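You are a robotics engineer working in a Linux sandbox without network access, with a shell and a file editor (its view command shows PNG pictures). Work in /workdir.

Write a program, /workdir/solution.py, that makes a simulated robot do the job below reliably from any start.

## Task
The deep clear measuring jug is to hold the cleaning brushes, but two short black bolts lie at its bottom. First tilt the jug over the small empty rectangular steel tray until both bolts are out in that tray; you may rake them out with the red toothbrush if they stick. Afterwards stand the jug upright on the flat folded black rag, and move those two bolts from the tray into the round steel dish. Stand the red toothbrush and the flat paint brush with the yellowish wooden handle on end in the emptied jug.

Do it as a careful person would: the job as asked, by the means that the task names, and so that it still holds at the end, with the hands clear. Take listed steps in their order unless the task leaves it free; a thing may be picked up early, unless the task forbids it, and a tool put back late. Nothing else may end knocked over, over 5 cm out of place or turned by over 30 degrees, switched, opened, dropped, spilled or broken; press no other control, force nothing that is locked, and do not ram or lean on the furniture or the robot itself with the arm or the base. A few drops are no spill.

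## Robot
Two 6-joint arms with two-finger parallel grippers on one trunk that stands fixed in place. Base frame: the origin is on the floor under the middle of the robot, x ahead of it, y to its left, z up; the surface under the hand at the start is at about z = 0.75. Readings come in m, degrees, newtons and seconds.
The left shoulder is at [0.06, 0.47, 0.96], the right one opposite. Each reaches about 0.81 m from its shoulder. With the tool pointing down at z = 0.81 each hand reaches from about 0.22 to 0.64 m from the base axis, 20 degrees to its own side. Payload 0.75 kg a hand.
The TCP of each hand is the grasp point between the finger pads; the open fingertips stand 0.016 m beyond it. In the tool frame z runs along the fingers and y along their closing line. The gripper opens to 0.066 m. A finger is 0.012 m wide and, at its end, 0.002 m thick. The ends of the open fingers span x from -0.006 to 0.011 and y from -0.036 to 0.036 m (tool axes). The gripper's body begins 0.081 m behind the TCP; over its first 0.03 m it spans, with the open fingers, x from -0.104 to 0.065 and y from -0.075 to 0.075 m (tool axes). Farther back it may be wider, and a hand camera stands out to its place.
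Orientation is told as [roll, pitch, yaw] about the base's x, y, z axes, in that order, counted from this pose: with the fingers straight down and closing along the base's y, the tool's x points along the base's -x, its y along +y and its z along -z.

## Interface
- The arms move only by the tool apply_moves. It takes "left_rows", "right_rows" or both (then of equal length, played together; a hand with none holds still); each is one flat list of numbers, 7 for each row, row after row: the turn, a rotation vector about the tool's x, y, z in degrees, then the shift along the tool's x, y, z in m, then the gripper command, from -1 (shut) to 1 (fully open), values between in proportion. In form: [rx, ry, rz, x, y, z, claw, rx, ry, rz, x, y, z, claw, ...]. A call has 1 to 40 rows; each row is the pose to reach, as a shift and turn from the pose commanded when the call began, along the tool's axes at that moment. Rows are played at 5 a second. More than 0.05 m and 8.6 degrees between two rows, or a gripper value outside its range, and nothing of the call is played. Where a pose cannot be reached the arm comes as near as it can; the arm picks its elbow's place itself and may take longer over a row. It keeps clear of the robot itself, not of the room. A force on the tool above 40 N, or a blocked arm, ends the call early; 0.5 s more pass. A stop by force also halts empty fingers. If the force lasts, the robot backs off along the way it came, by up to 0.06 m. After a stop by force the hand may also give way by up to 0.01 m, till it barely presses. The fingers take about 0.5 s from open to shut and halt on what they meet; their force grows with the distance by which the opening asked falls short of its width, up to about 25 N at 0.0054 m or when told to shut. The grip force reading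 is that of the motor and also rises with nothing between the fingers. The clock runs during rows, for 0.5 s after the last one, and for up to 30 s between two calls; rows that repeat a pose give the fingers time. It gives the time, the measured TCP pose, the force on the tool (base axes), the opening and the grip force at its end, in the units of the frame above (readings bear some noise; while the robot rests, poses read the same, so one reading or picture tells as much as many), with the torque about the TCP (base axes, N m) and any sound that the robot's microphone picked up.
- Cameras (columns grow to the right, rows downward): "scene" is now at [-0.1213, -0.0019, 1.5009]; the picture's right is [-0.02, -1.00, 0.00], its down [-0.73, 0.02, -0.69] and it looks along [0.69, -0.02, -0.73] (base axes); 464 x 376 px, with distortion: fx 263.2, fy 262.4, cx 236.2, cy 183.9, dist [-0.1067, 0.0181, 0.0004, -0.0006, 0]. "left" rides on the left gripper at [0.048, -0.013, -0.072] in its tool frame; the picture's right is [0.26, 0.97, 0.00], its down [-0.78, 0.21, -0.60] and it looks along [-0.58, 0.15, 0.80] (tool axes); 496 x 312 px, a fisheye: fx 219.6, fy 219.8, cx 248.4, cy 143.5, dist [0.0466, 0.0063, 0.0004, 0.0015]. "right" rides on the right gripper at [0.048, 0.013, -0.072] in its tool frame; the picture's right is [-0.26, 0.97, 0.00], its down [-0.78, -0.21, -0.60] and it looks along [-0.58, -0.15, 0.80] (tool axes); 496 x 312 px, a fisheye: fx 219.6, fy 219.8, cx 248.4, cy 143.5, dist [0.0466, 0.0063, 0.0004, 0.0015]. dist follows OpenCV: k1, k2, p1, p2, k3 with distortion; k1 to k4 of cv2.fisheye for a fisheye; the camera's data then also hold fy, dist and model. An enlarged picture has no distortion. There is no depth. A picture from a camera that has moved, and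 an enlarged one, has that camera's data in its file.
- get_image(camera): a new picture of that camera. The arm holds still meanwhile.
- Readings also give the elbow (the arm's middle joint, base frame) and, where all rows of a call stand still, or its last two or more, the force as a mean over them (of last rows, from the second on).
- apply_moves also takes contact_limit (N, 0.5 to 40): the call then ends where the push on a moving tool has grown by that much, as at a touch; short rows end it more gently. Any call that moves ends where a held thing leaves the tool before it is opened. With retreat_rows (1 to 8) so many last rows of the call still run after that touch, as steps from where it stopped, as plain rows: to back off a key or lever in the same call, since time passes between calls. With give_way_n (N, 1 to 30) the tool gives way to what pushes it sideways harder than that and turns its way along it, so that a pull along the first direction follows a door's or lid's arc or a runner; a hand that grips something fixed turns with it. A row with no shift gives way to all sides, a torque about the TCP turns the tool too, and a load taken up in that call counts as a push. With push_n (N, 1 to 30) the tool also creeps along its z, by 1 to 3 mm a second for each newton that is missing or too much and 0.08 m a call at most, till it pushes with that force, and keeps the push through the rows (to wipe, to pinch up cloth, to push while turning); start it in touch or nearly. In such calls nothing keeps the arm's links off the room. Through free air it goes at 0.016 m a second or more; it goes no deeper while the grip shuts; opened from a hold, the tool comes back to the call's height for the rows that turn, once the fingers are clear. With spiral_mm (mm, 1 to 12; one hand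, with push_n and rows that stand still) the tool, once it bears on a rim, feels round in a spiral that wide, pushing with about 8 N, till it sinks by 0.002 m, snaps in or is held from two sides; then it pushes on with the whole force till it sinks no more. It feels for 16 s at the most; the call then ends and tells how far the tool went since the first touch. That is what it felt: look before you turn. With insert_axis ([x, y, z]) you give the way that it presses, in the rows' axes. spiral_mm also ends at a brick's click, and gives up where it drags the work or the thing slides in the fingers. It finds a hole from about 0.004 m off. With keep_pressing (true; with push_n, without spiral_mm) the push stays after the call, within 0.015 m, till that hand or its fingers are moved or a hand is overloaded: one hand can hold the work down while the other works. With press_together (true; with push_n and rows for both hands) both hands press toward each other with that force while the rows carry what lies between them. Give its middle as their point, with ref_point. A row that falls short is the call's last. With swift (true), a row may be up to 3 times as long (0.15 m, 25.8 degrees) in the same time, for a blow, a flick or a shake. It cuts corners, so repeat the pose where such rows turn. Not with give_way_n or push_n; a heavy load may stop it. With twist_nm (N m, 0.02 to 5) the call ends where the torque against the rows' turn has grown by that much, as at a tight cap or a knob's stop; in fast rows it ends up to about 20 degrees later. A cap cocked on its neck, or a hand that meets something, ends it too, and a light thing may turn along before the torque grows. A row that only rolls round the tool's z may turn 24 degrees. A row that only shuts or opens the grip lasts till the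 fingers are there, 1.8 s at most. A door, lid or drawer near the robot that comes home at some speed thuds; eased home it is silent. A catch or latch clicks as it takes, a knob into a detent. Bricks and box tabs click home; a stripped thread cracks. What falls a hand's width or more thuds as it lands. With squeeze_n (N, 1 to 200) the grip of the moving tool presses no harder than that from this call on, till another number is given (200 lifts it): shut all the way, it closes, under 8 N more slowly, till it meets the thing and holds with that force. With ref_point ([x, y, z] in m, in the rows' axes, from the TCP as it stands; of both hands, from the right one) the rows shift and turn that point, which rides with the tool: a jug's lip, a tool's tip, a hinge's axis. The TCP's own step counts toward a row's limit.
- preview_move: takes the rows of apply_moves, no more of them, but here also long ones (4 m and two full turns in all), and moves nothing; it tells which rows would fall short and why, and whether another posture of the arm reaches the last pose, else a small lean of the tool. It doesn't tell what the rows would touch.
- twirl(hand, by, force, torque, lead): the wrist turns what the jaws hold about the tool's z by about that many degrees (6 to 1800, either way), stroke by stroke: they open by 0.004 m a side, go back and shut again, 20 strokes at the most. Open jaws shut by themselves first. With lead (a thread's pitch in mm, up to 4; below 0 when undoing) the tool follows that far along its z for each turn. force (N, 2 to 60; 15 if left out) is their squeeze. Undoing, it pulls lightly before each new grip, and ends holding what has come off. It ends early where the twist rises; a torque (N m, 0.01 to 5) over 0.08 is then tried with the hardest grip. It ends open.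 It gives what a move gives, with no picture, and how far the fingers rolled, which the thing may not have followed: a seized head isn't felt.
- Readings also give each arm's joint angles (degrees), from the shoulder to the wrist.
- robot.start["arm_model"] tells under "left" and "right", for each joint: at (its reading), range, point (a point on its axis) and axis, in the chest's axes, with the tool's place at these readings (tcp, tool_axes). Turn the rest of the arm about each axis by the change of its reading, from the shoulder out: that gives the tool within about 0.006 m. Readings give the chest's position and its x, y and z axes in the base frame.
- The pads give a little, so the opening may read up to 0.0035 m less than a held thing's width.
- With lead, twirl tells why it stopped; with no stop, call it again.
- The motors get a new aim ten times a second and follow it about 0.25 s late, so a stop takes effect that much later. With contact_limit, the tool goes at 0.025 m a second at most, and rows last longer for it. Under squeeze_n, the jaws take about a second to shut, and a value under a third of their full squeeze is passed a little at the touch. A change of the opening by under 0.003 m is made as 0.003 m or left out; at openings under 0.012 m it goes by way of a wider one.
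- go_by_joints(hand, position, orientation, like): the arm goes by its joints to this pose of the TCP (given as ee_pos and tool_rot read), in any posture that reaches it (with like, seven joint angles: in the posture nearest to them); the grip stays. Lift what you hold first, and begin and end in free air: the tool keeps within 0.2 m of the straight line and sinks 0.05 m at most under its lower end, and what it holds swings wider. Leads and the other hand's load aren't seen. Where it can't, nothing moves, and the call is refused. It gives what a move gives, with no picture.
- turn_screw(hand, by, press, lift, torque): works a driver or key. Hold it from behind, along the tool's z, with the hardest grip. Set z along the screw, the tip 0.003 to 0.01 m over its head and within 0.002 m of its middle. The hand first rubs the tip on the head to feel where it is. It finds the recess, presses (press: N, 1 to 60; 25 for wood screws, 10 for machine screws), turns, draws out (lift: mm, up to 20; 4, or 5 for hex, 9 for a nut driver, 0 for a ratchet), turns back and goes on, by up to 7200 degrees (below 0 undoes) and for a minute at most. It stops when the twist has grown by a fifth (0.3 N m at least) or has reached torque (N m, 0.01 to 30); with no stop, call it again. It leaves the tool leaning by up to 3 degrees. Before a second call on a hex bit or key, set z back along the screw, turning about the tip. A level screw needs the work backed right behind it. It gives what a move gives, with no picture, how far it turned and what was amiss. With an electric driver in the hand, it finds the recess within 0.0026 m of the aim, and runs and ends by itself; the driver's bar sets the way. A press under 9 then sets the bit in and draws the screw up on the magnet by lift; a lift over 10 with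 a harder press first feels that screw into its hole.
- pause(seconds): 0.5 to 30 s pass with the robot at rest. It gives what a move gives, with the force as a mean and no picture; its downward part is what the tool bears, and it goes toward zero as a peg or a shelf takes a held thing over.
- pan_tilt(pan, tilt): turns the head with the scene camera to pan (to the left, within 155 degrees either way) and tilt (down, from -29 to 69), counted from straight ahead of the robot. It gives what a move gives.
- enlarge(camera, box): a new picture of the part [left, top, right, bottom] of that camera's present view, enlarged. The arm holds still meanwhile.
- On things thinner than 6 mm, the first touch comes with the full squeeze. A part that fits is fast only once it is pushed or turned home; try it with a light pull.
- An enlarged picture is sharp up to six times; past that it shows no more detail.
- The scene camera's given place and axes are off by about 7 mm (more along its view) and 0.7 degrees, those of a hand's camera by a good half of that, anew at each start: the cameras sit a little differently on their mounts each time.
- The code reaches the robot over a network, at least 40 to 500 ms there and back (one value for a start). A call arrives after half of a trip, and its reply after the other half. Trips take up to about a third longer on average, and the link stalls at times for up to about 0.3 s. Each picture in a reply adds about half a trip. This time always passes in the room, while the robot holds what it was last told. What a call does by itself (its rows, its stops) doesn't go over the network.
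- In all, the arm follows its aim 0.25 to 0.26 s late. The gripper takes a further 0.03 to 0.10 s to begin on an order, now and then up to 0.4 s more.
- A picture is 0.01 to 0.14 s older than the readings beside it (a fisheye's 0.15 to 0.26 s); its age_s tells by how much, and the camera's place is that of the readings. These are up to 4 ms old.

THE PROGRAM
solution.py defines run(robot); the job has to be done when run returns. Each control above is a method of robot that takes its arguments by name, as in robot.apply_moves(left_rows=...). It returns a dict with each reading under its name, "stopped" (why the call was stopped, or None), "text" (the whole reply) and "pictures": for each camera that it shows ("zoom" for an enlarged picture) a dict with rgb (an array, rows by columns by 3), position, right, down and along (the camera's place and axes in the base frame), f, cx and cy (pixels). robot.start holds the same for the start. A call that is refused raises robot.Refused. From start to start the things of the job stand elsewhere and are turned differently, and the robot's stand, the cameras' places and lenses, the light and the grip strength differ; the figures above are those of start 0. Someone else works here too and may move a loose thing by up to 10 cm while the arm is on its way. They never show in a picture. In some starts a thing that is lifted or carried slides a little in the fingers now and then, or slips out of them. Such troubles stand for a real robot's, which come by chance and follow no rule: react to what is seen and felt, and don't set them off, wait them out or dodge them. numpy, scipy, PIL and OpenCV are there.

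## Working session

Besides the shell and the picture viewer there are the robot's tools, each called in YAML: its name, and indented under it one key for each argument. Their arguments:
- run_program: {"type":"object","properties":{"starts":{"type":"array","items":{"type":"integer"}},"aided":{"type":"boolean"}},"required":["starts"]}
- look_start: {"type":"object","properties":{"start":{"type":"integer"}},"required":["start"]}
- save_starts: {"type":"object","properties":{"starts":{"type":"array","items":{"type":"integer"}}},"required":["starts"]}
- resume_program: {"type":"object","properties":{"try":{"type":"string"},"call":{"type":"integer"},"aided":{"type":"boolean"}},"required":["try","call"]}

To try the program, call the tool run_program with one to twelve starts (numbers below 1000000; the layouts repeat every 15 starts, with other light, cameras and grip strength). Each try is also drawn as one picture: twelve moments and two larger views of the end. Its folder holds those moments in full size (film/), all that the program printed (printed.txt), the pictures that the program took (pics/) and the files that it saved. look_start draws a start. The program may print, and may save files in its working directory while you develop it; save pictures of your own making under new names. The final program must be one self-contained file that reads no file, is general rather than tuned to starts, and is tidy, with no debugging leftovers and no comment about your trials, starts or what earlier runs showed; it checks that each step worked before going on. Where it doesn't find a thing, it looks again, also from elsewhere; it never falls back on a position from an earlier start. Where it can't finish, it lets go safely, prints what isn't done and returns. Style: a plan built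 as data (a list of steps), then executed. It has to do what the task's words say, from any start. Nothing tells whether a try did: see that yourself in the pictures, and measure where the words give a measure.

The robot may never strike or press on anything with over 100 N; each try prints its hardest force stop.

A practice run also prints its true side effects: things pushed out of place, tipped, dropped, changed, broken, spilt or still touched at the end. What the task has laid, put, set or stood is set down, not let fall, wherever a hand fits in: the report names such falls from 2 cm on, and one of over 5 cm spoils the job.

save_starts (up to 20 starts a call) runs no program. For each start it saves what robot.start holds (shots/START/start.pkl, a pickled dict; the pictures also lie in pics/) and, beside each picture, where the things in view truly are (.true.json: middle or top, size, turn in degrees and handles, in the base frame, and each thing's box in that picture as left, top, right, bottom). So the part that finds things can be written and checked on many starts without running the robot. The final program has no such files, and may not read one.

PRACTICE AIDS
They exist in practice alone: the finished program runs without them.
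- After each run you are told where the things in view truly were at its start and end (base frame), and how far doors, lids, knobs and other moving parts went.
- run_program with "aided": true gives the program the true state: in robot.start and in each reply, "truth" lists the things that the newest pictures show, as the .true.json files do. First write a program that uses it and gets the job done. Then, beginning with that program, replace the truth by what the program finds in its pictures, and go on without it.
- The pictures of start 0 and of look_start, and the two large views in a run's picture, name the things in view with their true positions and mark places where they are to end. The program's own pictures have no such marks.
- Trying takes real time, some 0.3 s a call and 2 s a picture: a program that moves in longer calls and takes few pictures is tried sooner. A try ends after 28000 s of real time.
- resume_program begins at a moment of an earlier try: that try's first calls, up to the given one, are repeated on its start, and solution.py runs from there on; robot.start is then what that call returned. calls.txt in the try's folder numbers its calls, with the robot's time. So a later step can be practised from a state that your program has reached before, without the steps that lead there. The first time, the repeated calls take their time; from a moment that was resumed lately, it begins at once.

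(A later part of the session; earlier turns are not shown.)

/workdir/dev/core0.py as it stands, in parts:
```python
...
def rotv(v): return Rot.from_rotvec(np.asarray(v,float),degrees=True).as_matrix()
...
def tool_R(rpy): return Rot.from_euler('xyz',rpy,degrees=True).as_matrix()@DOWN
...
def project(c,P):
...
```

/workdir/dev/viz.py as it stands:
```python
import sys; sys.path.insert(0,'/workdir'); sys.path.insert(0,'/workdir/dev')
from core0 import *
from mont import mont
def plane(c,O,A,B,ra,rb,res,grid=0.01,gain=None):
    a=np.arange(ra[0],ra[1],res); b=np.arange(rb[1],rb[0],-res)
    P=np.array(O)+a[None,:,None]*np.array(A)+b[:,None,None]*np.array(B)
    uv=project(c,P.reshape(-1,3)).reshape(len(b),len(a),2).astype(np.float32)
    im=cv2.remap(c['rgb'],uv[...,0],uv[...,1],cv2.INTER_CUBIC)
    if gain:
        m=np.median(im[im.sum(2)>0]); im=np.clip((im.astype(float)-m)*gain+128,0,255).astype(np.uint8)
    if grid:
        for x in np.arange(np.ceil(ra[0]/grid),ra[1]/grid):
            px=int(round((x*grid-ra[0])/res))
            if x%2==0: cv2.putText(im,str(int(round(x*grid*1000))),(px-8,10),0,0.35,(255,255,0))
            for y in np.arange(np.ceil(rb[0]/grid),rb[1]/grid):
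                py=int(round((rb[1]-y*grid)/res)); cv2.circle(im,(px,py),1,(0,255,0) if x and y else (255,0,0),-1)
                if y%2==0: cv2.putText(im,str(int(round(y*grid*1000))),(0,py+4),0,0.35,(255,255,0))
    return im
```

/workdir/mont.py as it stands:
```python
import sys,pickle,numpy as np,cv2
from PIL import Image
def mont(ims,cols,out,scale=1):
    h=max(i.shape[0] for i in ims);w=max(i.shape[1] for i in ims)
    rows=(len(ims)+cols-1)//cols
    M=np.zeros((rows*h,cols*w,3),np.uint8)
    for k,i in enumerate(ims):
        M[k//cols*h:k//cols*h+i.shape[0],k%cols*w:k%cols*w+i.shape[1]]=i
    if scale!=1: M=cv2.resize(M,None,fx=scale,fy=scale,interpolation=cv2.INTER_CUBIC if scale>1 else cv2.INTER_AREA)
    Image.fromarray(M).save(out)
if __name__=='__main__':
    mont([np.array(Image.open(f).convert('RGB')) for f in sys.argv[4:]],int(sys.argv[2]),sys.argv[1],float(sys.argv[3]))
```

```bash
cd /workdir; cat > dev/reg.py <<'E'
import sys; sys.path.insert(0,'/workdir/dev')
from viz import *
from scipy.optimize import least_squares
RES=0.0015; X0,X1,Y0,Y1=0.2,0.85,-0.7,0.6
xs=np.arange(X1,X0,-RES); ys=np.arange(Y1,Y0,-RES)
GX,GY=np.meshgrid(xs,ys,indexing='ij'); GP=np.stack([GX,GY,np.full_like(GX,0.75)],-1).reshape(-1,3)
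def warp(c,hand):
    uv=project(c,GP).reshape(*GX.shape,2).astype(np.float32)
    rgb=c['rgb']; g=np.log(rgb.astype(np.float32).mean(2)+8)
    ok=np.ones(g.shape,np.uint8); ok[:2]=ok[-2:]=0; ok[:,:2]=ok[:,-2:]=0
    if hand:
        v,u=np.mgrid[:g.shape[0],:g.shape[1]]
        ok&=(np.hypot(u-c['cx'],v-c['cy'])<240); ok&=cv2.erode((rgb.mean(2)>62).astype(np.uint8),np.ones((5,5)))
    o=cv2.remap(g,uv[...,0],uv[...,1],cv2.INTER_LINEAR); m=cv2.remap(ok,uv[...,0],uv[...,1],cv2.INTER_NEAREST)
    d=GP-c['position']; n=np.linalg.norm(d,axis=1)
    m&=((d@c['along']>0.3*n)&((n*n/-d[:,2]<c['f']*0.004))).reshape(m.shape)
    return o,m.astype(np.float32)
def band(o,m):
    def bl(a,s): return cv2.GaussianBlur(a*m,(0,0),s)/(cv2.GaussianBlur(m,(0,0),s)+1e-6)
    d=bl(o,1.2)-bl(o,4)
    return (d/np.sqrt(bl(d*d,4)+0.004**2)*m).astype(np.float32)
def build(pics):
    A=0;W=0
    for c in pics:
        o,m=warp(c,False); w=cv2.distanceTransform(m.astype(np.uint8),cv2.DIST_L2,3)
        A=A+band(o,m)*w; W=W+w
    return (A/(W+1e-6)).astype(np.float32)
def moved(c,x):
    R=rotv(x[3:]); d=dict(c); d['position']=c['position']+x[:3]*1e-3
    for k in('right','down','along'): d[k]=R@c[k]
    return d
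def matches(M,c,S,H=14,step=12):
    o,m=warp(c,True); B=band(o,m); cov=cv2.blur(m,(2*H+1,2*H+1)); out=[]
    for i in range(H+S,len(xs)-H-S,step):
        for j in range(H+S,len(ys)-H-S,step):
            if cov[i,j]<0.8: continue
            r=cv2.matchTemplate(M[i-H-S:i+H+S+1,j-H-S:j+H+S+1],B[i-H:i+H+1,j-H:j+H+1],cv2.TM_CCOEFF_NORMED)
            _,v,_,(b,a)=cv2.minMaxLoc(r)
            if v<0.45 or not(0<a<2*S and 0<b<2*S): continue
            da=0.5*(r[a+1,b]-r[a-1,b])/(2*v-r[a+1,b]-r[a-1,b]+1e-9); db=0.5*(r[a,b+1]-r[a,b-1])/(2*v-r[a,b+1]-r[a,b-1]+1e-9)
            out.append([xs[i],ys[j],xs[i]-(a+da-S)*RES,ys[j]-(b+db-S)*RES,v])
    return np.array(out).reshape(-1,5)
def onplane(x,c,rays):
    d=rays@rotv(x[3:]).T; p=c['position']+x[:3]*1e-3
    return (p+d*((0.75-p[2])/d[:,2])[:,None])[:,:2]
def register(M,c):
    x=np.zeros(6); rng=np.random.default_rng(0)
    for it,S in enumerate((28,8,4)):
        cc=moved(c,x); m=matches(M,cc,S)
        if len(m)<8: return x,0,0,9
        rays=(np.c_[m[:,:2],np.full(len(m),0.75)]-cc['position'])@rotv(x[3:])
        f=lambda x:(onplane(x,c,rays)-m[:,2:4])*1e3
        sig=np.array([15,15,15,3,3,3.])
        if it==0:
            r0=f(x); J=np.stack([(f(np.eye(6)[k]*.01)-r0)/.01 for k in range(6)],-1); best=-1
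            for _ in range(500):
                s=rng.choice(len(m),3,replace=False); A=np.r_[J[s].reshape(-1,6),np.diag(1/sig)]
                y=np.linalg.lstsq(A,np.r_[-r0[s].ravel(),np.zeros(6)],rcond=None)[0]
                n=np.exp(-((r0+J@y)**2).sum(1)/8).sum()
                if n>best: best,x=n,y
        for k in range(3):
            w=1/(1+(f(x)**2).sum(1)/(2.0 if it==0 else 1.)**2)
            x=least_squares(lambda x:np.r_[(f(x)*w[:,None]).ravel(),x/sig],x).x
    e=np.linalg.norm(f(x),axis=1)
    return x,int((e<1.5).sum()),len(m),np.median(e)
if __name__=='__main__':
  import time
  for run in sys.argv[1:]:
    L=pickle.load(open(run+'/log.pkl','rb')); M=build([l['pic'] for l in L if l['tag']=='map']); print(run)
    cv2.imwrite('/workdir/v/map.png',np.clip(128+M*50,0,255).astype(np.uint8))
    res=[]
    for l in L:
        if l['tag']!='hand': continue
        t=time.time(); c=l['pic']; x,n,N,e=register(M,c); h=l['cam']
        p=np.array(l['read'][h+'_ee_pos']); R=tool_R(l['read'][h+'_tool_rot'])
        dp=x[:3]+1e3*(rotv(x[3:])@(p-c['position'])-(p-c['position']))
        res.append((h,l['read'][h+'_joint angles'],p,R,dp,x[3:],n))
        print(h[0],p.round(2),'dTCP',dp.round(1),'rot',x[3:].round(1),'tool',(R.T@x[3:]).round(1),n,N,round(e,1),round(time.time()-t,1),np.round(l['read'][h+'_joint angles'])[[0,1,3,4,5,6]])
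    pickle.dump(res,open(run+'/reg.pkl','wb'))
E
python3 dev/reg.py runs/006_start0 runs/006_start1
```

```text
runs/006_start0
r [ 0.3  -0.38  0.95] dTCP [  2.2 -19.7 -12.6] rot [-1.3  1.3  1.4] tool [ 1.3  1.3 -1.4] 41 124 2.3 1.9 [ 21. -16. 127.  -0.  68.  21.]
r [ 0.3  -0.23  0.95] dTCP [  9.  -16.9 -11.8] rot [-3.9  1.1  1.1] tool [ 3.8  1.1 -1.1] 141 244 1.1 2.2 [ 45.  -0. 112.  -0.  68.  45.]
r [ 0.3  -0.1   0.95] dTCP [ 11.  -18.8 -11.8] rot [-4.3  0.4  0.9] tool [ 4.3  0.4 -0.9] 178 259 0.9 1.8 [57. 18. 86. -0. 75. 57.]
r [ 0.3  -0.1   0.83] dTCP [ 10.8 -20.6 -10.7] rot [-4.   0.5  1.5] tool [ 3.9  0.5 -1.5] 99 127 0.7 1.0 [57. 28. 96. -1. 57. 57.]
r [ 0.3  -0.11  0.84] dTCP [ 10.6 -20.3 -10.4] rot [-4.   0.6  1.3] tool [ 4.1  0.5 -1.3] 113 154 0.8 1.1 [57. 27. 95. -1. 61. 57.]
r [ 0.3  -0.2   0.82] dTCP [  8.7 -18.3 -10. ] rot [-3.8  1.1  1.7] tool [ 3.8  1.1 -1.7] 56 90 0.9 0.9 [ 48.  17. 116.  -1.  48.  49.]
r [ 0.3  -0.2   0.82] dTCP [ 10.1 -13.5 -11.4] rot [-3.3  1.4  1.7] tool [ 0.5  3.6 -1.7] 92 117 0.6 0.9 [ 48.  17. 116.  -0.  48. -11.]
r [ 0.3  -0.2   0.82] dTCP [  7.1 -10.2 -10.8] rot [-3.6  2.   1.8] tool [-3.5  2.2 -1.8] 60 89 0.6 0.8 [ 48.  17. 116.  -1.  48. -71.]
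r [ 0.3  -0.2   0.82] dTCP [ 10.7 -13.7 -11.4] rot [-3.5  1.6  1.7] tool [ 0.3  3.8 -1.7] 97 126 0.7 1.0 [ 48.  17. 116.  -1.  48. -11.]
r [ 0.3  -0.2   0.83] dTCP [ 11.4 -18.   -8.3] rot [-3.   0.9  1.7] tool [ 1.3  3.1 -1.3] 34 128 2.3 1.2 [51. 30. 96. -4. 78. -8.]
r [ 0.3  -0.2   0.94] dTCP [ 10.2 -18.  -12. ] rot [-3.9  1.   1.1] tool [ 3.9  1.  -1.1] 144 246 1.2 1.9 [ 48.   5. 106.  -0.  70.  49.]
r [ 0.43 -0.38  0.9 ] dTCP [  3.5 -11.5 -10.3] rot [-2.2  2.9  1.7] tool [ 2.2  2.9 -1.7] 126 199 0.7 1.7 [ 14.  11. 108.   0.  62.  14.]
r [ 0.43 -0.38  0.85] dTCP [  2.2  -2.5 -10.7] rot [-2.   3.   1.6] tool [-3.   2.  -1.7] 70 117 1.1 1.4 [ 14.  17. 111.   0.  51. -76.]
r [ 0.5  -0.38  0.95] dTCP [  3.1  -6.5 -11.9] rot [-2.2  2.9  1.1] tool [ 0.4  3.6 -1. ] 115 148 0.6 1.8 [ 11.  20.  84.   0.  76. -19.]
r [ 0.6  -0.38  0.95] dTCP [  2.5  -2.8 -13.1] rot [-2.2  3.   0.8] tool [ 0.3  3.7 -0.9] 195 214 0.5 1.8 [  8.  34.  62.   4.  75. -23.]
r [ 0.45 -0.25  0.99] dTCP [  3.5  -7.1 -12.7] rot [-3.1  2.4  0.7] tool [-2.3  3.1 -0.6] 198 259 0.7 2.0 [ 29.  20.  77.  -0.  85. -60.]
r [ 0.45 -0.25  0.98] dTCP [ -3.5  -8.  -12.2] rot [-3.4  2.5  0.9] tool [-3.4 -2.4 -0.9] 121 193 1.1 1.7 [  30.   20.   80.   -0.   82. -150.]
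r [ 0.45 -0.25  0.98] dTCP [ -2.8  -8.2 -12.3] rot [-3.3  2.6  1. ] tool [-3.3 -2.6 -1. ] 109 185 1.2 1.8 [  29.   20.   80.   -0.   82. -150.]
r [ 0.45 -0.25  0.97] dTCP [  4.   -6.5 -11.9] rot [-3.2  2.4  0.8] tool [-2.4  3.2 -0.8] 176 239 0.7 2.1 [ 29.  19.  80.  -0.  81. -61.]
r [ 0.3  -0.5   1.05] dTCP [  1.8  -3.  -12.5] rot [-1.5  3.1  0.6] tool [ 1.5  3.1 -0.6] 87 189 1.7 2.1 [ -7. -21. 114.   0.  88.  -8.]
l [0.3  0.4  0.95] dTCP [-3.  -8.7  6.4] rot [-1.5  1.2 -2. ] tool [1.5 1.3 1.9] 184 209 0.5 1.4 [ 16. -17. 128.   1.  68.  15.]
l [0.3  0.25 0.95] dTCP [-2.9 -5.   5.7] rot [-0.7  2.  -2. ] tool [0.7 2.1 2. ] 180 236 0.5 1.5 [ 42.  -3. 115.   1.  67.  42.]
l [0.3  0.05 0.95] dTCP [-1.  -0.9  5.4] rot [ 0.   2.3 -2.5] tool [-0.   2.4  2.4] 293 371 0.6 1.9 [60. 26. 74.  0. 80. 60.]
l [0.3  0.05 0.84] dTCP [-0.3 -0.3  5.9] rot [ 0.2  2.1 -1.8] tool [-0.2  2.1  1.7] 149 196 0.5 1.1 [60. 34. 83.  0. 62. 60.]
l [0.3  0.05 0.84] dTCP [-0.7 -0.9  5.9] rot [ 0.1  2.2 -1.8] tool [-0.1  2.2  1.9] 163 203 0.4 1.2 [60. 34. 83.  0. 65. 60.]
l [0.3  0.05 0.84] dTCP [ 3.5 -0.4  6.4] rot [ 0.   1.8 -1.7] tool [1.6 0.9 1.7] 68 143 1.6 1.0 [60. 34. 84.  0. 62.  0.]
l [0.3  0.05 0.84] dTCP [ 5.  -3.5  6.1] rot [-0.4  1.6 -1.7] tool [ 1.2 -1.1  1.7] 64 138 1.7 1.4 [ 60.  34.  84.  -0.  61. -59.]
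l [0.3  0.05 0.83] dTCP [ 3.1 -0.6  6. ] rot [-0.   1.8 -1.8] tool [1.6 0.9 1.8] 66 136 1.7 1.4 [60. 34. 84. -0. 61. -0.]
l [0.3  0.05 0.83] dTCP [ 4.4 -3.7  7.4] rot [-0.8  3.2 -2.2] tool [2.  0.9 3.3] 53 121 1.8 1.3 [ 60.  54.  50.   0. 100.   0.]
l [0.3  0.05 0.94] dTCP [-1.1 -0.9  5.5] rot [-0.   2.4 -2.4] tool [-0.   2.4  2.4] 272 346 0.6 1.7 [60. 28. 73.  0. 80. 60.]
l [0.42 0.3  0.94] dTCP [-3.1 -5.   6.3] rot [-1.5  1.7 -2.3] tool [1.5 1.7 2.3] 146 224 0.7 1.5 [25. 12. 98.  1. 72. 25.]
l [0.42 0.3  0.94] dTCP [ 1.9 -7.1  5.4] rot [-1.8  1.2 -2.1] tool [ 1.2 -1.8  2.1] 152 226 0.7 1.4 [ 25.  12.  98.   1.  72. -65.]
l [0.42 0.3  0.95] dTCP [ 1.1 -9.2  4.4] rot [-1.1  3.2 -1.6] tool [ 2.1 -1.1  3. ] 238 326 0.6 1.9 [ 37.  21.  88. -23.  90. -50.]
runs/006_start1
r [ 0.3  -0.28  0.95] dTCP [ 2.6  9.8 -0.9] rot [ 0.2 -0.2  0.2] tool [-0.2 -0.2 -0.2] 137 287 1.6 2.0 [ 38.  -6. 119.   0.  68.  38.]
r [ 0.3  -0.13  0.95] dTCP [4.8 8.2 1.7] rot [0.2 0.1 0.2] tool [-0.2  0.1 -0.2] 196 300 0.9 2.2 [54. 13. 94. -0. 73. 54.]
r [ 0.3  -0.    0.95] dTCP [5.8 5.9 3.6] rot [0.5 0.1 0.2] tool [-0.5  0.1 -0.2] 138 231 1.2 1.8 [63. 37. 55. -0. 88. 63.]
r [0.3  0.   0.84] dTCP [6.  8.2 4.1] rot [0.4 0.5 0.4] tool [-0.4  0.5 -0.4] 96 153 1.1 1.2 [63. 43. 67. -0. 70. 63.]
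r [ 0.3  -0.    0.84] dTCP [5.8 8.6 3.9] rot [0.2 0.4 0.2] tool [-0.2  0.4 -0.2] 100 166 1.0 1.3 [63. 43. 65. -0. 74. 63.]
r [ 0.3  -0.1   0.82] dTCP [5.3 9.2 2.9] rot [0.2 0.3 0.5] tool [-0.2  0.3 -0.6] 63 107 1.0 1.0 [57. 29. 95. -0. 57. 57.]
r [ 0.3  -0.1   0.82] dTCP [3.8 9.1 1.5] rot [0.2 0.6 0.4] tool [-0.6  0.1 -0.5] 80 120 0.8 0.9 [57. 29. 96. -0. 56. -3.]
r [ 0.3  -0.1   0.82] dTCP [2.5 6.7 2.3] rot [-0.3  0.4  0.4] tool [-0.5  0.1 -0.4] 78 109 0.7 0.9 [ 57.  29.  96.  -0.  56. -63.]
r [ 0.3  -0.1   0.82] dTCP [ 4.8  9.4 -0.2] rot [0.5 0.5 0.6] tool [-0.7 -0.2 -0.6] 92 124 0.9 1.0 [57. 29. 96. -0. 56. -3.]
r [ 0.3  -0.1   0.83] dTCP [3.7 8.8 1.3] rot [0.4 0.2 0.2] tool [-0.2 -0.2 -0.3] 86 125 0.8 1.3 [58. 44. 70. -1. 91. -2.]
r [ 0.3  -0.1   0.94] dTCP [4.8 7.8 2.3] rot [0.3 0.1 0.2] tool [-0.3  0.1 -0.2] 141 253 1.3 2.2 [57. 20. 86. -0. 76. 57.]
r [ 0.43 -0.28  0.9 ] dTCP [5.3 7.3 0.1] rot [0.7 0.6 0.9] tool [-0.8  0.6 -0.9] 167 261 1.0 1.6 [28. 16. 98.  0. 64. 27.]
r [ 0.43 -0.28  0.84] dTCP [ 3.1  5.8 -0. ] rot [0.3 0.8 1. ] tool [-0.8 -0.3 -1. ] 79 122 0.9 1.2 [ 27.  22. 102.   0.  55. -63.]
r [ 0.5  -0.28  0.95] dTCP [ 0.7  9.6 -0.9] rot [0.2 0.3 0.3] tool [-0.3  0.1 -0.3] 194 313 1.1 2.4 [24. 25. 75.  0. 80. -7.]
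r [ 0.6  -0.28  0.95] dTCP [-0.1  9.5 -0.4] rot [0.3 0.4 0.2] tool [-0.5  0.2 -0.1] 254 303 0.7 1.7 [ 19.  40.  51.   2.  79. -12.]
r [ 0.45 -0.15  0.98] dTCP [ 0.8  5.5 -0.3] rot [-0.   0.4  0.3] tool [-0.4  0.  -0.3] 198 302 1.1 2.3 [ 39.  33.  57.   0.  92. -51.]
r [ 0.45 -0.15  0.97] dTCP [-0.9  2.6  2.5] rot [-0.6 -0.5 -0.2] tool [-0.6  0.5  0.2] 116 188 1.1 1.8 [  39.   32.   60.    0.   89. -141.]
r [ 0.45 -0.15  0.97] dTCP [-0.1  2.9  2.1] rot [-0.6 -0.3 -0.1] tool [-0.6  0.2  0.1] 128 188 1.1 1.7 [  39.   32.   60.    0.   89. -141.]
r [ 0.45 -0.15  0.97] dTCP [ 0.9  6.3 -0.1] rot [-0.1  0.4  0.3] tool [-0.4  0.1 -0.3] 188 268 1.0 2.1 [ 39.  32.  60.   0.  89. -51.]
r [ 0.3  -0.5   1.05] dTCP [-2.9 12.8 -7.8] rot [ 0.5 -0.4  0.3] tool [-0.4 -0.4 -0.3] 145 228 1.1 1.9 [ -8. -21. 114.   1.  88.  -8.]
l [0.3  0.4  0.95] dTCP [12.2  8.2  3.2] rot [ 2.3 -0.5 -6.2] tool [-2.3 -0.4  6.2] 127 164 0.5 1.1 [ 16. -17. 129.   1.  68.  15.]
l [0.3  0.25 0.95] dTCP [12.7  5.6  0.7] rot [ 1.9 -1.4 -6.1] tool [-1.9 -1.3  6.1] 97 191 1.4 1.2 [ 42.  -3. 115.   0.  68.  42.]
l [0.3  0.15 0.95] dTCP [11.7  4.5 -2.4] rot [ 1.6 -2.  -5.9] tool [-1.6 -2.   6. ] 167 253 0.8 1.4 [53. 10. 98.  0. 72. 53.]
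l [0.3  0.15 0.84] dTCP [11.4  4.5 -2.2] rot [ 1.3 -1.7 -6.6] tool [-1.3 -1.6  6.6] 93 112 0.4 0.9 [ 53.  21. 106.   0.  52.  53.]
l [0.3  0.15 0.85] dTCP [11.6  5.  -3. ] rot [ 1.3 -1.5 -6.4] tool [-1.4 -1.7  6.4] 103 130 0.4 0.9 [ 53.  20. 106.   0.  56.  53.]
l [0.3  0.15 0.83] dTCP [ 8.1  1.5 -1.7] rot [ 0.9 -1.1 -6.8] tool [-1.3  0.3  6.8] 85 103 0.5 0.9 [ 53.  21. 107.   0.  52.  -7.]
l [0.3  0.15 0.83] dTCP [ 3.2  2.6 -1.4] rot [ 1.2 -0.9 -6.8] tool [-0.1  1.4  6.8] 70 95 0.6 0.9 [ 53.  21. 107.   0.  51. -67.]
l [0.3  0.15 0.83] dTCP [ 7.7  1.5 -2.2] rot [ 0.9 -1.2 -6.9] tool [-1.4  0.2  6.9] 82 100 0.6 0.9 [ 53.  21. 107.   0.  52.  -7.]
l [0.3  0.15 0.83] dTCP [ 8.6  3.1 -2.8] rot [ 0.3  0.6 -6.1] tool [-2.2  0.5  5.7] 75 97 0.7 0.9 [54. 36. 84. -2. 84. -5.]
l [0.3  0.15 0.94] dTCP [11.7  4.3 -2.9] rot [ 1.6 -2.  -6. ] tool [-1.7 -2.   6. ] 181 255 0.8 1.4 [53. 12. 97.  0. 72. 53.]
l [0.42 0.3  0.95] dTCP [12.1  6.2 -2.8] rot [ 2.4 -1.5 -6.1] tool [-2.4 -1.4  6.1] 119 216 1.1 1.4 [25. 10. 98.  0. 71. 25.]
l [0.42 0.3  0.95] dTCP [5.8 2.2 2.9] rot [ 2.4 -0.3 -5.7] tool [-0.3  2.4  5.7] 127 189 1.1 1.3 [ 25.  10.  98.   1.  72. -65.]
l [0.42 0.3  0.95] dTCP [10.2  1.   1.8] rot [ 2.3  1.7 -5.5] tool [-1.2  2.3  5.6] 161 278 1.1 1.7 [ 37.  21.  87. -23.  90. -50.]
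```

```bash
cd /workdir; cat > dev/ba.py <<'E'
import sys,os; sys.path.insert(0,'/workdir/dev')
from reg import *
def Ry(a): return rotv([0,a,0])
def Rz(a): return rotv([0,0,a])
def chain(h,q):
    s=1 if h=='right' else -1
    S=np.array([0.06,-0.47*s,0.96]); R1=Rz(s*q[0]); R2=R1@Ry(q[1]); E=S+R2@[0.06,0,0.3]; R3=R2@Ry(q[2]); W=E+R3@[0,0,0.3]
    R4=R3@Rz(s*q[3]); R5=R4@Ry(q[4]); R=R5@Rz(s*q[5])
    return W+R@[0,0,0.1997],R,E,W,S,R1[:,1],R4[:,1],R3[:,2]
def grav(h,q):
    p,R,E,W,S,a,a5,a4=chain(h,q); g=np.array([0,0,-9.8]); C=W+R@[0,0,0.08]
    t=lambda O,ax,ms:sum(m*np.cross(P-O,g)@ax for m,P in ms)
    F=(0.8,(E+W)/2); H=(0.8,C); U=(0.8,(S+E)/2)
    return np.array([0,t(S,a,[U,F,H]),t(E,a,[F,H]),t(W,a4,[H])*(1 if h=='right' else -1),t(W,a5,[H]),0])
def collect(run):
    fn=run+'/obs.pkl'
    if os.path.exists(fn): return pickle.load(open(fn,'rb'))
    L=pickle.load(open(run+'/log.pkl','rb')); M=build([l['pic'] for l in L if l['tag']=='map']); obs=[]
    for l in L:
        if l['tag']!='hand': continue
        c=l['pic']; x,n,N,e=register(M,c); h=l['cam']; cc=moved(c,x); m=matches(M,cc,4)
        m=m[np.hypot(*(m[:,:2]-m[:,2:4]).T)<0.0025]
        p=np.array(l['read'][h+'_ee_pos']); R=tool_R(l['read'][h+'_tool_rot'])
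        rays=(np.c_[m[:,:2],np.full(len(m),0.75)]-cc['position'])@rotv(x[3:])
        obs.append(dict(h=h,q=np.array(l['read'][h+'_joint angles'])[[0,1,3,4,5,6]],p=p,R=R,cp=c['position'],rays=rays,pts=np.c_[m[:,2:4],np.full(len(m),0.75)],sp=L[0]['pic']['position']))
    pickle.dump(obs,open(fn,'wb')); return obs
def hit(p,d): return (p+d*((0.75-p[2])/d[:,2])[:,None])[:,:2]
def campose(o,x,loc=None):
    a=x[6:24] if o['h']=='right' else x[24:42]
    if 'g' not in o: o['g']=grav(o['h'],o['q']); o['T0']=chain(o['h'],o['q'])[:2]
    p0,R0=o['T0']; p1,R1=chain(o['h'],o['q']+a[:6]+a[12:18]*o['g'])[:2]; D=R1@R0.T
    p=o['p']+p1-p0
    if loc is not None: p=p+loc[:3]*1e-3; D=rotv(loc[3:])@D
    return p+D@(o['cp']-o['p']+o['R']@a[6:9]*1e-3), D@rotv(o['R']@a[9:12])
def resid(o,x,loc=None):
    cp,D=campose(o,x,loc)
    return (hit(cp,o['rays']@D.T)-hit(o['sp']+x[:3]*1e-3,(o['pts']-o['sp'])@rotv(x[3:6]).T))*1e3
def fit(obs,sag=0.3):
    sig=np.r_[[5,5,5,.5,.5,.5],([2.5]*6+[3]*3+[.4]*3+[sag]*6)*2]
    def f(x): return np.r_[np.concatenate([(lambda r:r/np.sqrt(1+(r*r).sum(1)[:,None]/4))(resid(o,x)).ravel()*3/np.sqrt(len(o['pts'])) for o in obs]),x/sig]
    x=least_squares(lambda x:np.r_[np.concatenate([resid(o,x).ravel()/np.sqrt(len(o['pts'])) for o in obs]),x/sig],np.zeros(42)).x
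    return least_squares(f,x).x
if __name__=='__main__':
  np.set_printoptions(suppress=True,linewidth=200,precision=2)
  for run in sys.argv[1:]:
    obs=collect(run); good=[o for k,o in enumerate(obs) if k!=0]
    for sag in(1e-4,0.5):
        x=fit(good,sag); print(run,'sag',sag); print(' scene',x[:6]); print(' right',x[6:24]); print(' left ',x[24:])
        locs=np.array([least_squares(lambda l:np.r_[resid(o,x,l).ravel(),l/[5,5,5,1,1,1]],np.zeros(6),loss='soft_l1').x for o in obs])
        print(' local rms',np.sqrt((locs[1:]**2).mean(0)),'max',abs(locs[1:]).max(0))
    if run.endswith('t0'): print(locs.round(1))
E
time python3 dev/ba.py runs/006_start0 runs/006_start1 runs/006_start4
```

```text
runs/006_start0 sag 0.0001
 scene [-9.95  8.87  8.82 -0.05  0.26 -0.64]
 right [ 0.04  0.22  0.27 -1.6   3.42 -0.08 -3.   -3.21  7.54 -0.07 -0.28  0.03 -0.    0.   -0.   -0.    0.    0.  ]
 left  [-0.05 -0.04  0.03  2.35  1.04 -3.51  2.73  2.97 -7.35 -0.35 -0.03  0.04 -0.    0.   -0.   -0.   -0.    0.  ]
 local rms [0.96 0.73 0.71 0.16 0.2  0.13] max [2.28 1.96 2.25 0.59 0.47 0.38]
runs/006_start0 sag 0.5
 scene [-10.55   9.03   8.73  -0.04   0.23  -0.65]
 right [ 0.07 -0.24  0.41 -1.61  3.58 -0.04 -3.05 -3.14  9.   -0.06 -0.25  0.03 -0.    0.04 -0.05  0.04  0.22 -0.  ]
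 left  [-0.03 -0.51  0.23  2.32  0.97 -3.5   2.51  2.98 -6.86 -0.36  0.01  0.04  0.    0.04 -0.   -0.02  0.1   0.  ]
 local rms [0.83 0.76 0.71 0.16 0.17 0.13] max [1.94 1.69 2.24 0.58 0.37 0.37]
[[-4.1 -7.8 -0.8  1.5 -1.2  0.2]
 [-0.3  1.3 -0.3 -0.2  0.  -0.1]
 [ 0.1  1.7 -0.  -0.3 -0.  -0.1]
 [ 0.3 -0.3  0.1  0.  -0.1 -0.1]
 [ 0.2  0.4 -0.1 -0.1  0.  -0.2]
 [-0.7  0.6  0.3 -0.1 -0.1  0. ]
 [ 0.4  0.4 -0.8  0.1  0.  -0. ]
 [ 1.3  0.8  0.  -0.2  0.4  0.1]
 [ 1.   0.3 -0.9 -0.   0.2 -0. ]
 [ 1.1 -0.8 -2.2  0.6 -0.1  0.4]
 [ 0.5  0.9 -0.5 -0.1  0.1 -0.1]
 [-0.2 -1.5  1.1  0.1  0.   0.3]
 [ 0.  -0.8 -0.2  0.2 -0.3  0.2]
 [-1.3  0.1  0.4 -0.  -0.2  0. ]
 [-1.9  1.5  1.3 -0.3 -0.2 -0.3]
 [-1.6  0.2 -1.1  0.  -0.2 -0.1]
 [-1.9  0.1 -0.1 -0.  -0.4 -0. ]
 [-1.1 -0.  -0.2  0.  -0.2  0. ]
 [-1.   0.9 -0.3 -0.1 -0.1 -0.1]
 [-1.1  1.4 -1.2 -0.2 -0.3 -0. ]
 [ 0.1  0.7  0.7 -0.1  0.1  0. ]
 [ 0.4 -0.4  0.1  0.1  0.2 -0. ]
 [ 0.7 -0.4  0.1  0.   0.   0.1]
 [ 0.1 -0.1 -0.3  0.1 -0.1  0.1]
 [-0.1 -0.3 -0.7  0.1 -0.1  0.1]
 [ 0.4  0.1  0.5  0.   0.2 -0. ]
 [-0.6  0.5  0.1  0.  -0.2 -0. ]
 [-0.2  0.  -0.1 -0.1  0.1 -0.1]
 [-0.2 -0.  -0.1  0.1 -0.1 -0. ]
 [ 0.4 -0.2 -0.1  0.1  0.1  0.1]
 [ 0.8  1.2  0.4 -0.2  0.2 -0.1]
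 [-0.5  0.6 -1.3 -0.3 -0.1  0. ]
 [ 0.3 -0.4  0.1  0.1  0.  -0.1]]
runs/006_start1 sag 0.0001
 scene [-5.33  2.25  2.7  -0.7   0.02 -0.02]
 right [-0.   -0.09 -0.48 -0.29  0.9  -0.36 -0.94  1.5  -0.91 -0.45  0.17 -0.05  0.   -0.    0.    0.    0.    0.  ]
 left  [ 0.73  0.21 -0.38 -2.11  0.21 -4.4  -4.33 -0.57  2.37  0.1  -0.28  0.13  0.   -0.   -0.   -0.    0.    0.  ]
 local rms [1.08 0.95 0.92 0.22 0.22 0.16] max [3.2  4.26 2.72 0.63 0.49 0.59]
runs/006_start1 sag 0.5
 scene [-4.61  3.33  2.46 -0.72  0.04 -0.04]
 right [-0.01  0.62 -1.01 -0.23  0.78 -0.38 -0.76  1.68 -2.55 -0.44  0.11 -0.05 -0.   -0.05  0.12 -0.07  0.11  0.  ]
 left  [ 0.66  0.34 -0.24 -2.11  0.13 -4.46 -4.26 -0.47  1.89  0.11 -0.31  0.13 -0.   -0.01 -0.02 -0.18 -0.13  0.  ]
 local rms [0.98 0.9  0.87 0.2  0.21 0.16] max [2.7  3.75 2.65 0.58 0.53 0.6 ]
runs/006_start4 sag 0.0001
 scene [ 6.47  2.76  3.08 -0.34 -0.    0.47]
 right [-0.51  0.35 -0.69  1.59 -0.66  1.29  6.12  6.48 -0.99  0.09 -0.14 -0.04  0.    0.   -0.   -0.   -0.    0.  ]
 left  [ 0.21  0.01  0.09 -0.65 -1.32  0.76  0.33 -0.22  1.97 -0.19 -0.41 -0.01  0.    0.    0.   -0.    0.    0.  ]
 local rms [0.86 0.74 0.7  0.2  0.21 0.2 ] max [2.27 2.94 2.33 0.64 0.58 0.55]
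runs/006_start4 sag 0.5
 scene [ 6.21  2.    2.96 -0.31 -0.01  0.47]
 right [-0.52  0.   -0.47  1.58 -0.64  1.3   6.05  6.47 -0.11  0.09 -0.12 -0.04  0.    0.02 -0.03 -0.02  0.1  -0.  ]
 left  [ 0.24 -0.04  0.01 -0.63 -1.31  0.76  0.32 -0.32  2.05 -0.21 -0.41 -0.01 -0.    0.01  0.02 -0.1   0.08  0.  ]
 local rms [0.9  0.73 0.71 0.21 0.21 0.2 ] max [2.3  3.04 2.36 0.65 0.6  0.55]
real	4m35.443s
user	5m45.582s
sys	0m12.202s
```

```bash
cd /workdir; cat > dev/t1.py <<'E'
from ba import *
x=np.r_[[-10.55,9.03,8.73,-0.04,0.23,-0.65],[0.07,-0.24,0.41,-1.61,3.58,-0.04,-3.05,-3.14,9.,-0.06,-0.25,0.03,0,0.04,-0.05,0.04,0.22,0],[-0.03,-0.51,0.23,2.32,0.97,-3.5,2.51,2.98,-6.86,-0.36,0.01,0.04,0,0.04,0,-0.02,0.1,0]]
def fix(l,x=x):
    c=dict(l['pic']); h=l['cam']
    if h=='scene': return moved(c,x[:6])
    o=dict(h=h,q=np.array(l['read'][h+'_joint angles'])[[0,1,3,4,5,6]],p=np.array(l['read'][h+'_ee_pos']),R=tool_R(l['read'][h+'_tool_rot']),cp=c['position'])
    c['position'],D=campose(o,x)
    for k in('right','down','along'): c[k]=D@c[k]
    return c
if __name__=='__main__':
  L=[fix(l) for l in pickle.load(open('/workdir/runs/005_start0/log.pkl','rb')) if l['tag']!='full']
  ims=[]
  for i in(0,1): ims.append(plane(L[i],[0.45,-0.1,0.75],[0,-1,0],[0,0,1],(-0.1,0.13),(-0.03,0.17),0.00036,gain=2.))
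  for i in(2,): ims.append(plane(L[i],[0.45,-0.1,0.753],[0,-1,0],[1,0,0],(-0.1,0.13),(-0.1,0.1),0.00036,gain=2.5))
  for i in(0,2,3): ims.append(plane(L[i],[0.45,-0.1,0.894],[0,-1,0],[1,0,0],(-0.1,0.13),(-0.1,0.1),0.00036,gain=2.5))
  mont(ims,3,'/workdir/v/a.png')
E
cd dev; python3 t1.py
```

```text
(no output)
```

View /workdir/v/a.png

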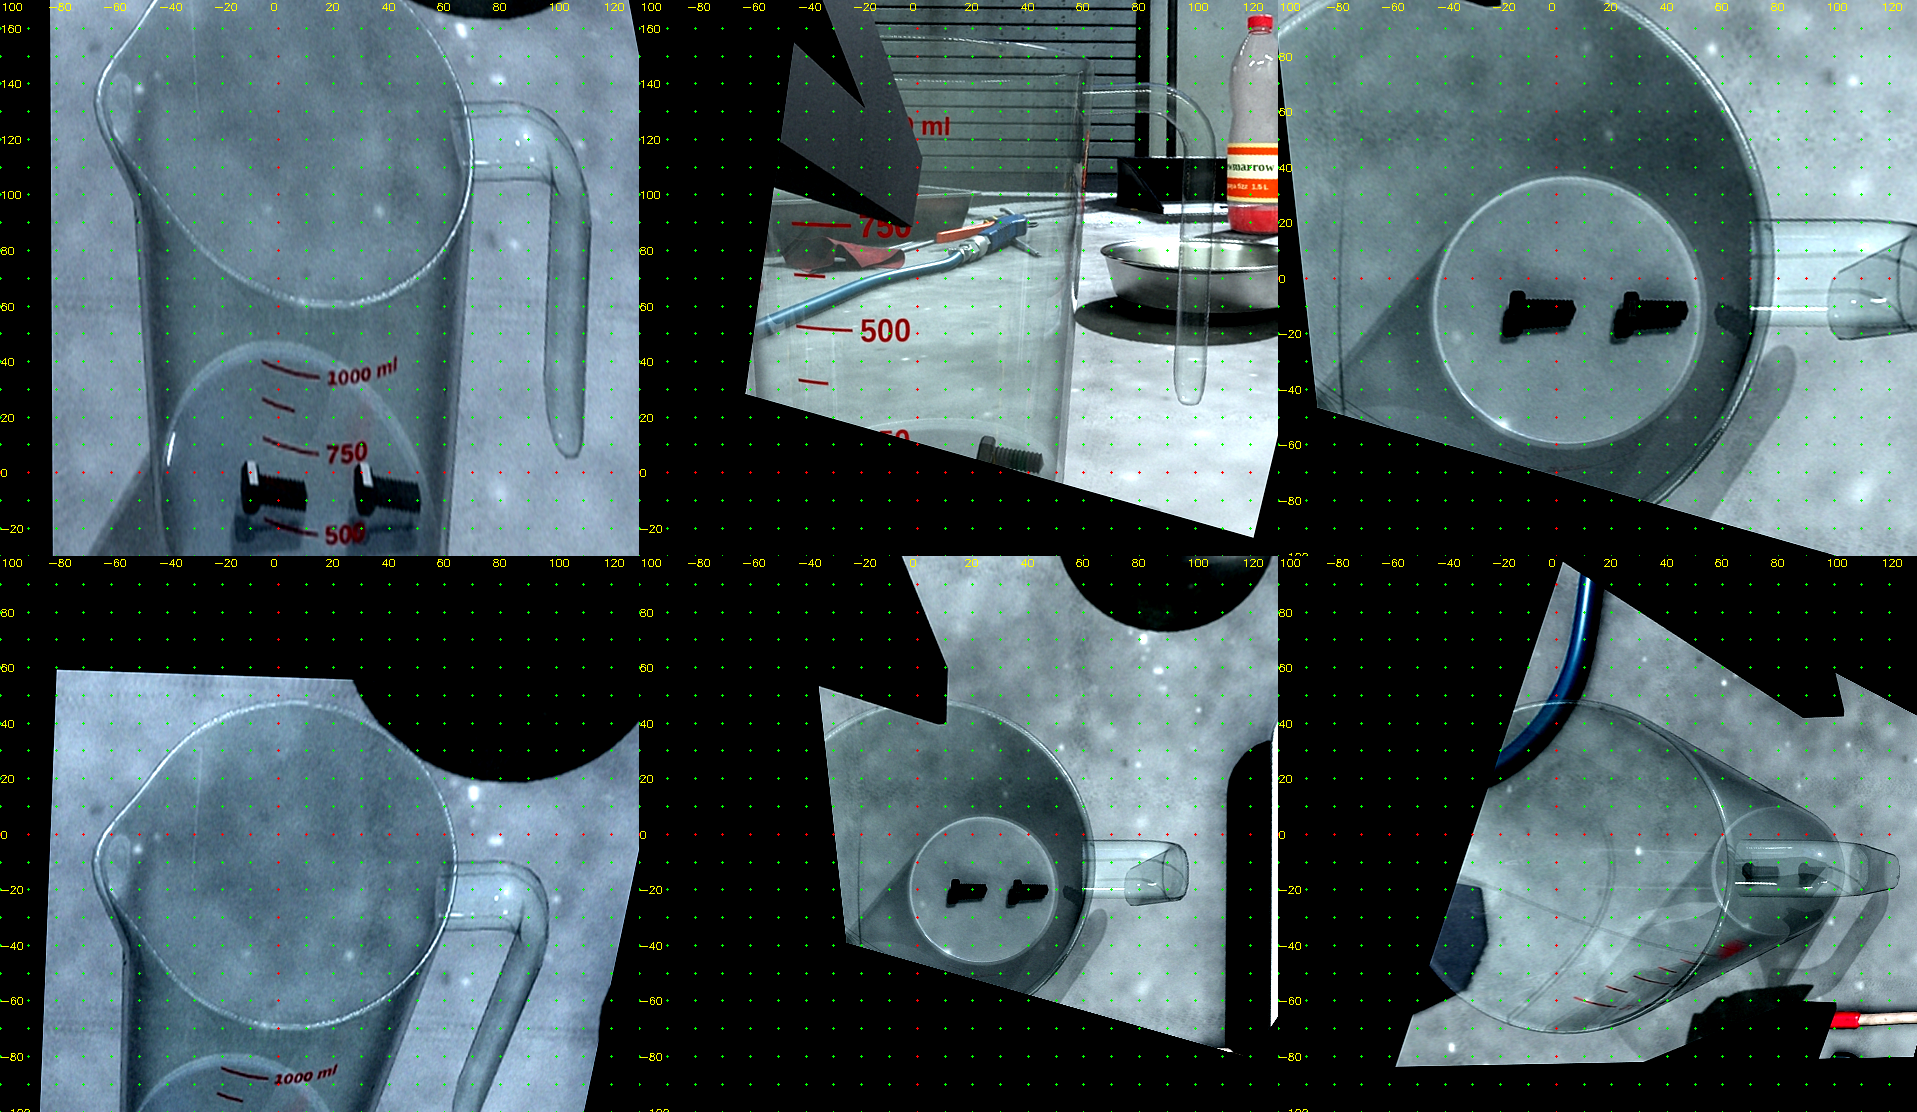

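```bash
cd /workdir/dev; cat > t2.py <<'E'
from t1 import *
X={0:x[:6],1:np.array([-4.61,3.33,2.46,-0.72,0.04,-0.04]),4:np.array([6.21,2.,2.96,-0.31,-0.01,0.47])}
ims=[]
for s in X:
    L=pickle.load(open(f'/workdir/runs/006_start{s}/log.pkl','rb')); T={t['name']:t for t in L[0]['truth']}
    for name,z,ra,rb in(('old toothbrush',0.757,(-.1,.1),(-.03,.03)),('parts brush',0.757,(-.1,.1),(-.03,.03)),('steel parts dish',0.791,(-.1,.1),(-.09,.09))):
        t=T[name]; c=min([l['pic'] for l in L if l['tag']=='map'],key=lambda c:np.linalg.norm(project(c,t['centre'])[0]-[232,190]))
        a=np.radians(t['yaw'] if 'dish' not in name else -90)
        ims.append(plane(moved(c,X[s]),t['centre'][:2]+[z],[np.cos(a),np.sin(a),0],[-np.sin(a),np.cos(a),0],ra,rb,0.0004))
mont([np.concatenate(ims[k:k+3],0) for k in(0,3,6)],3,'/workdir/v/a.png')
E
python3 t2.py
```

```text
(no output)
```

View /workdir/v/a.png

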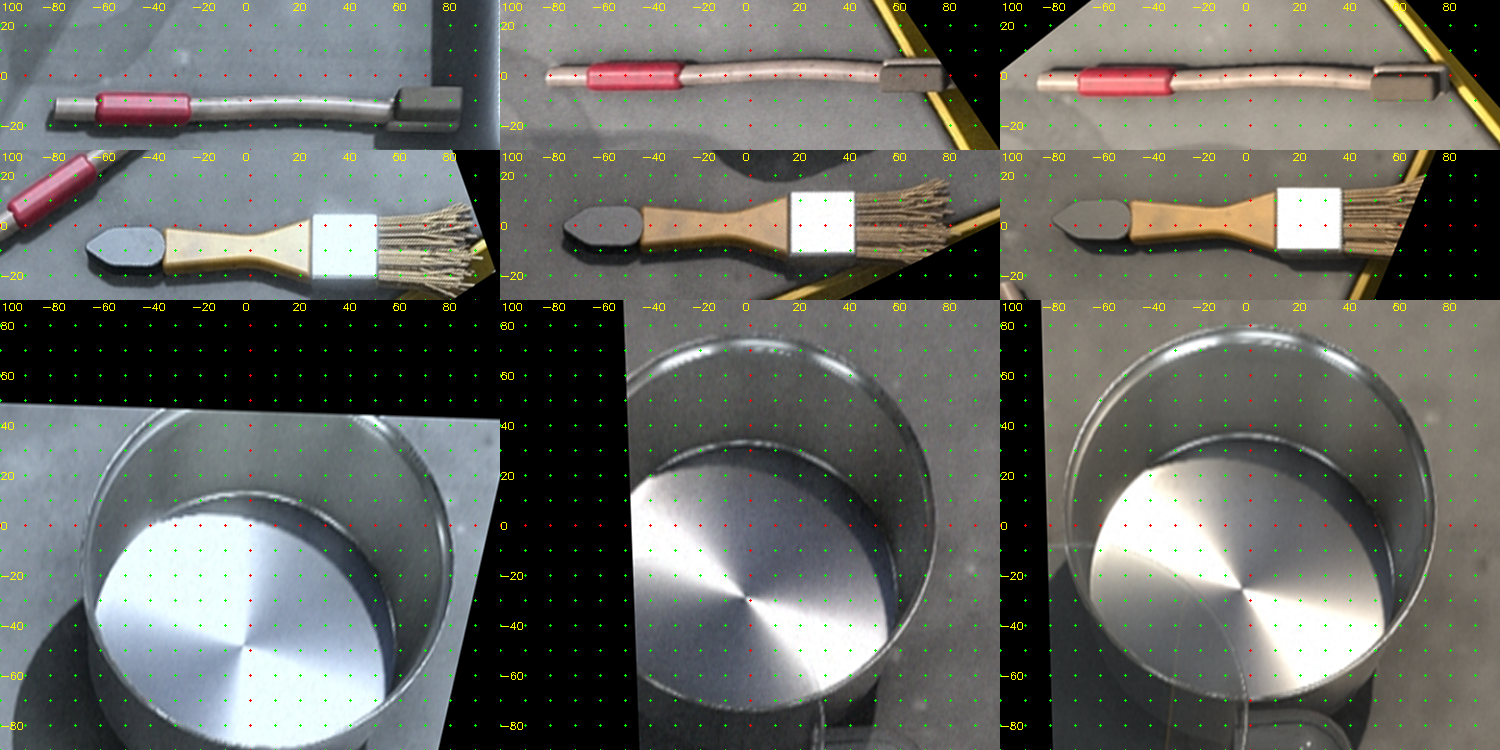

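```bash
cd /workdir/dev; cat > t3.py <<'E'
from viz import *
ims=[]
for s in(0,1):
    L=pickle.load(open(f'/workdir/runs/006_start{s}/log.pkl','rb'))
    for h in('right','left'):
        ls=[l for l in L if l['cam']==h]
        im=np.percentile([l['pic']['rgb'] for l in ls],75,axis=0)
        im=(np.clip(im/170,0,1)**0.7*255).astype(np.uint8)
        l=ls[0]; p=np.array(l['read'][h+'_ee_pos']); R=tool_R(l['read'][h+'_tool_rot'])
        im=cv2.resize(im[60:200,120:380],None,fx=3.6,fy=3.6,interpolation=cv2.INTER_CUBIC)
        for y in(-.033,.033):
            for xx,col in((-.006,(255,0,0)),(0.002,(255,255,0)),(.011,(0,255,0))):
                uv=(project(l['pic'],p+R@[xx,y,0.016])[0]-[120,60]+.5)*3.6
                cv2.circle(im,(int(uv[0]),int(uv[1])),2,col,-1)
        ims.append(im)
mont(ims,2,'/workdir/v/a.png')
E
python3 t3.py
```

```text
(no output)
```

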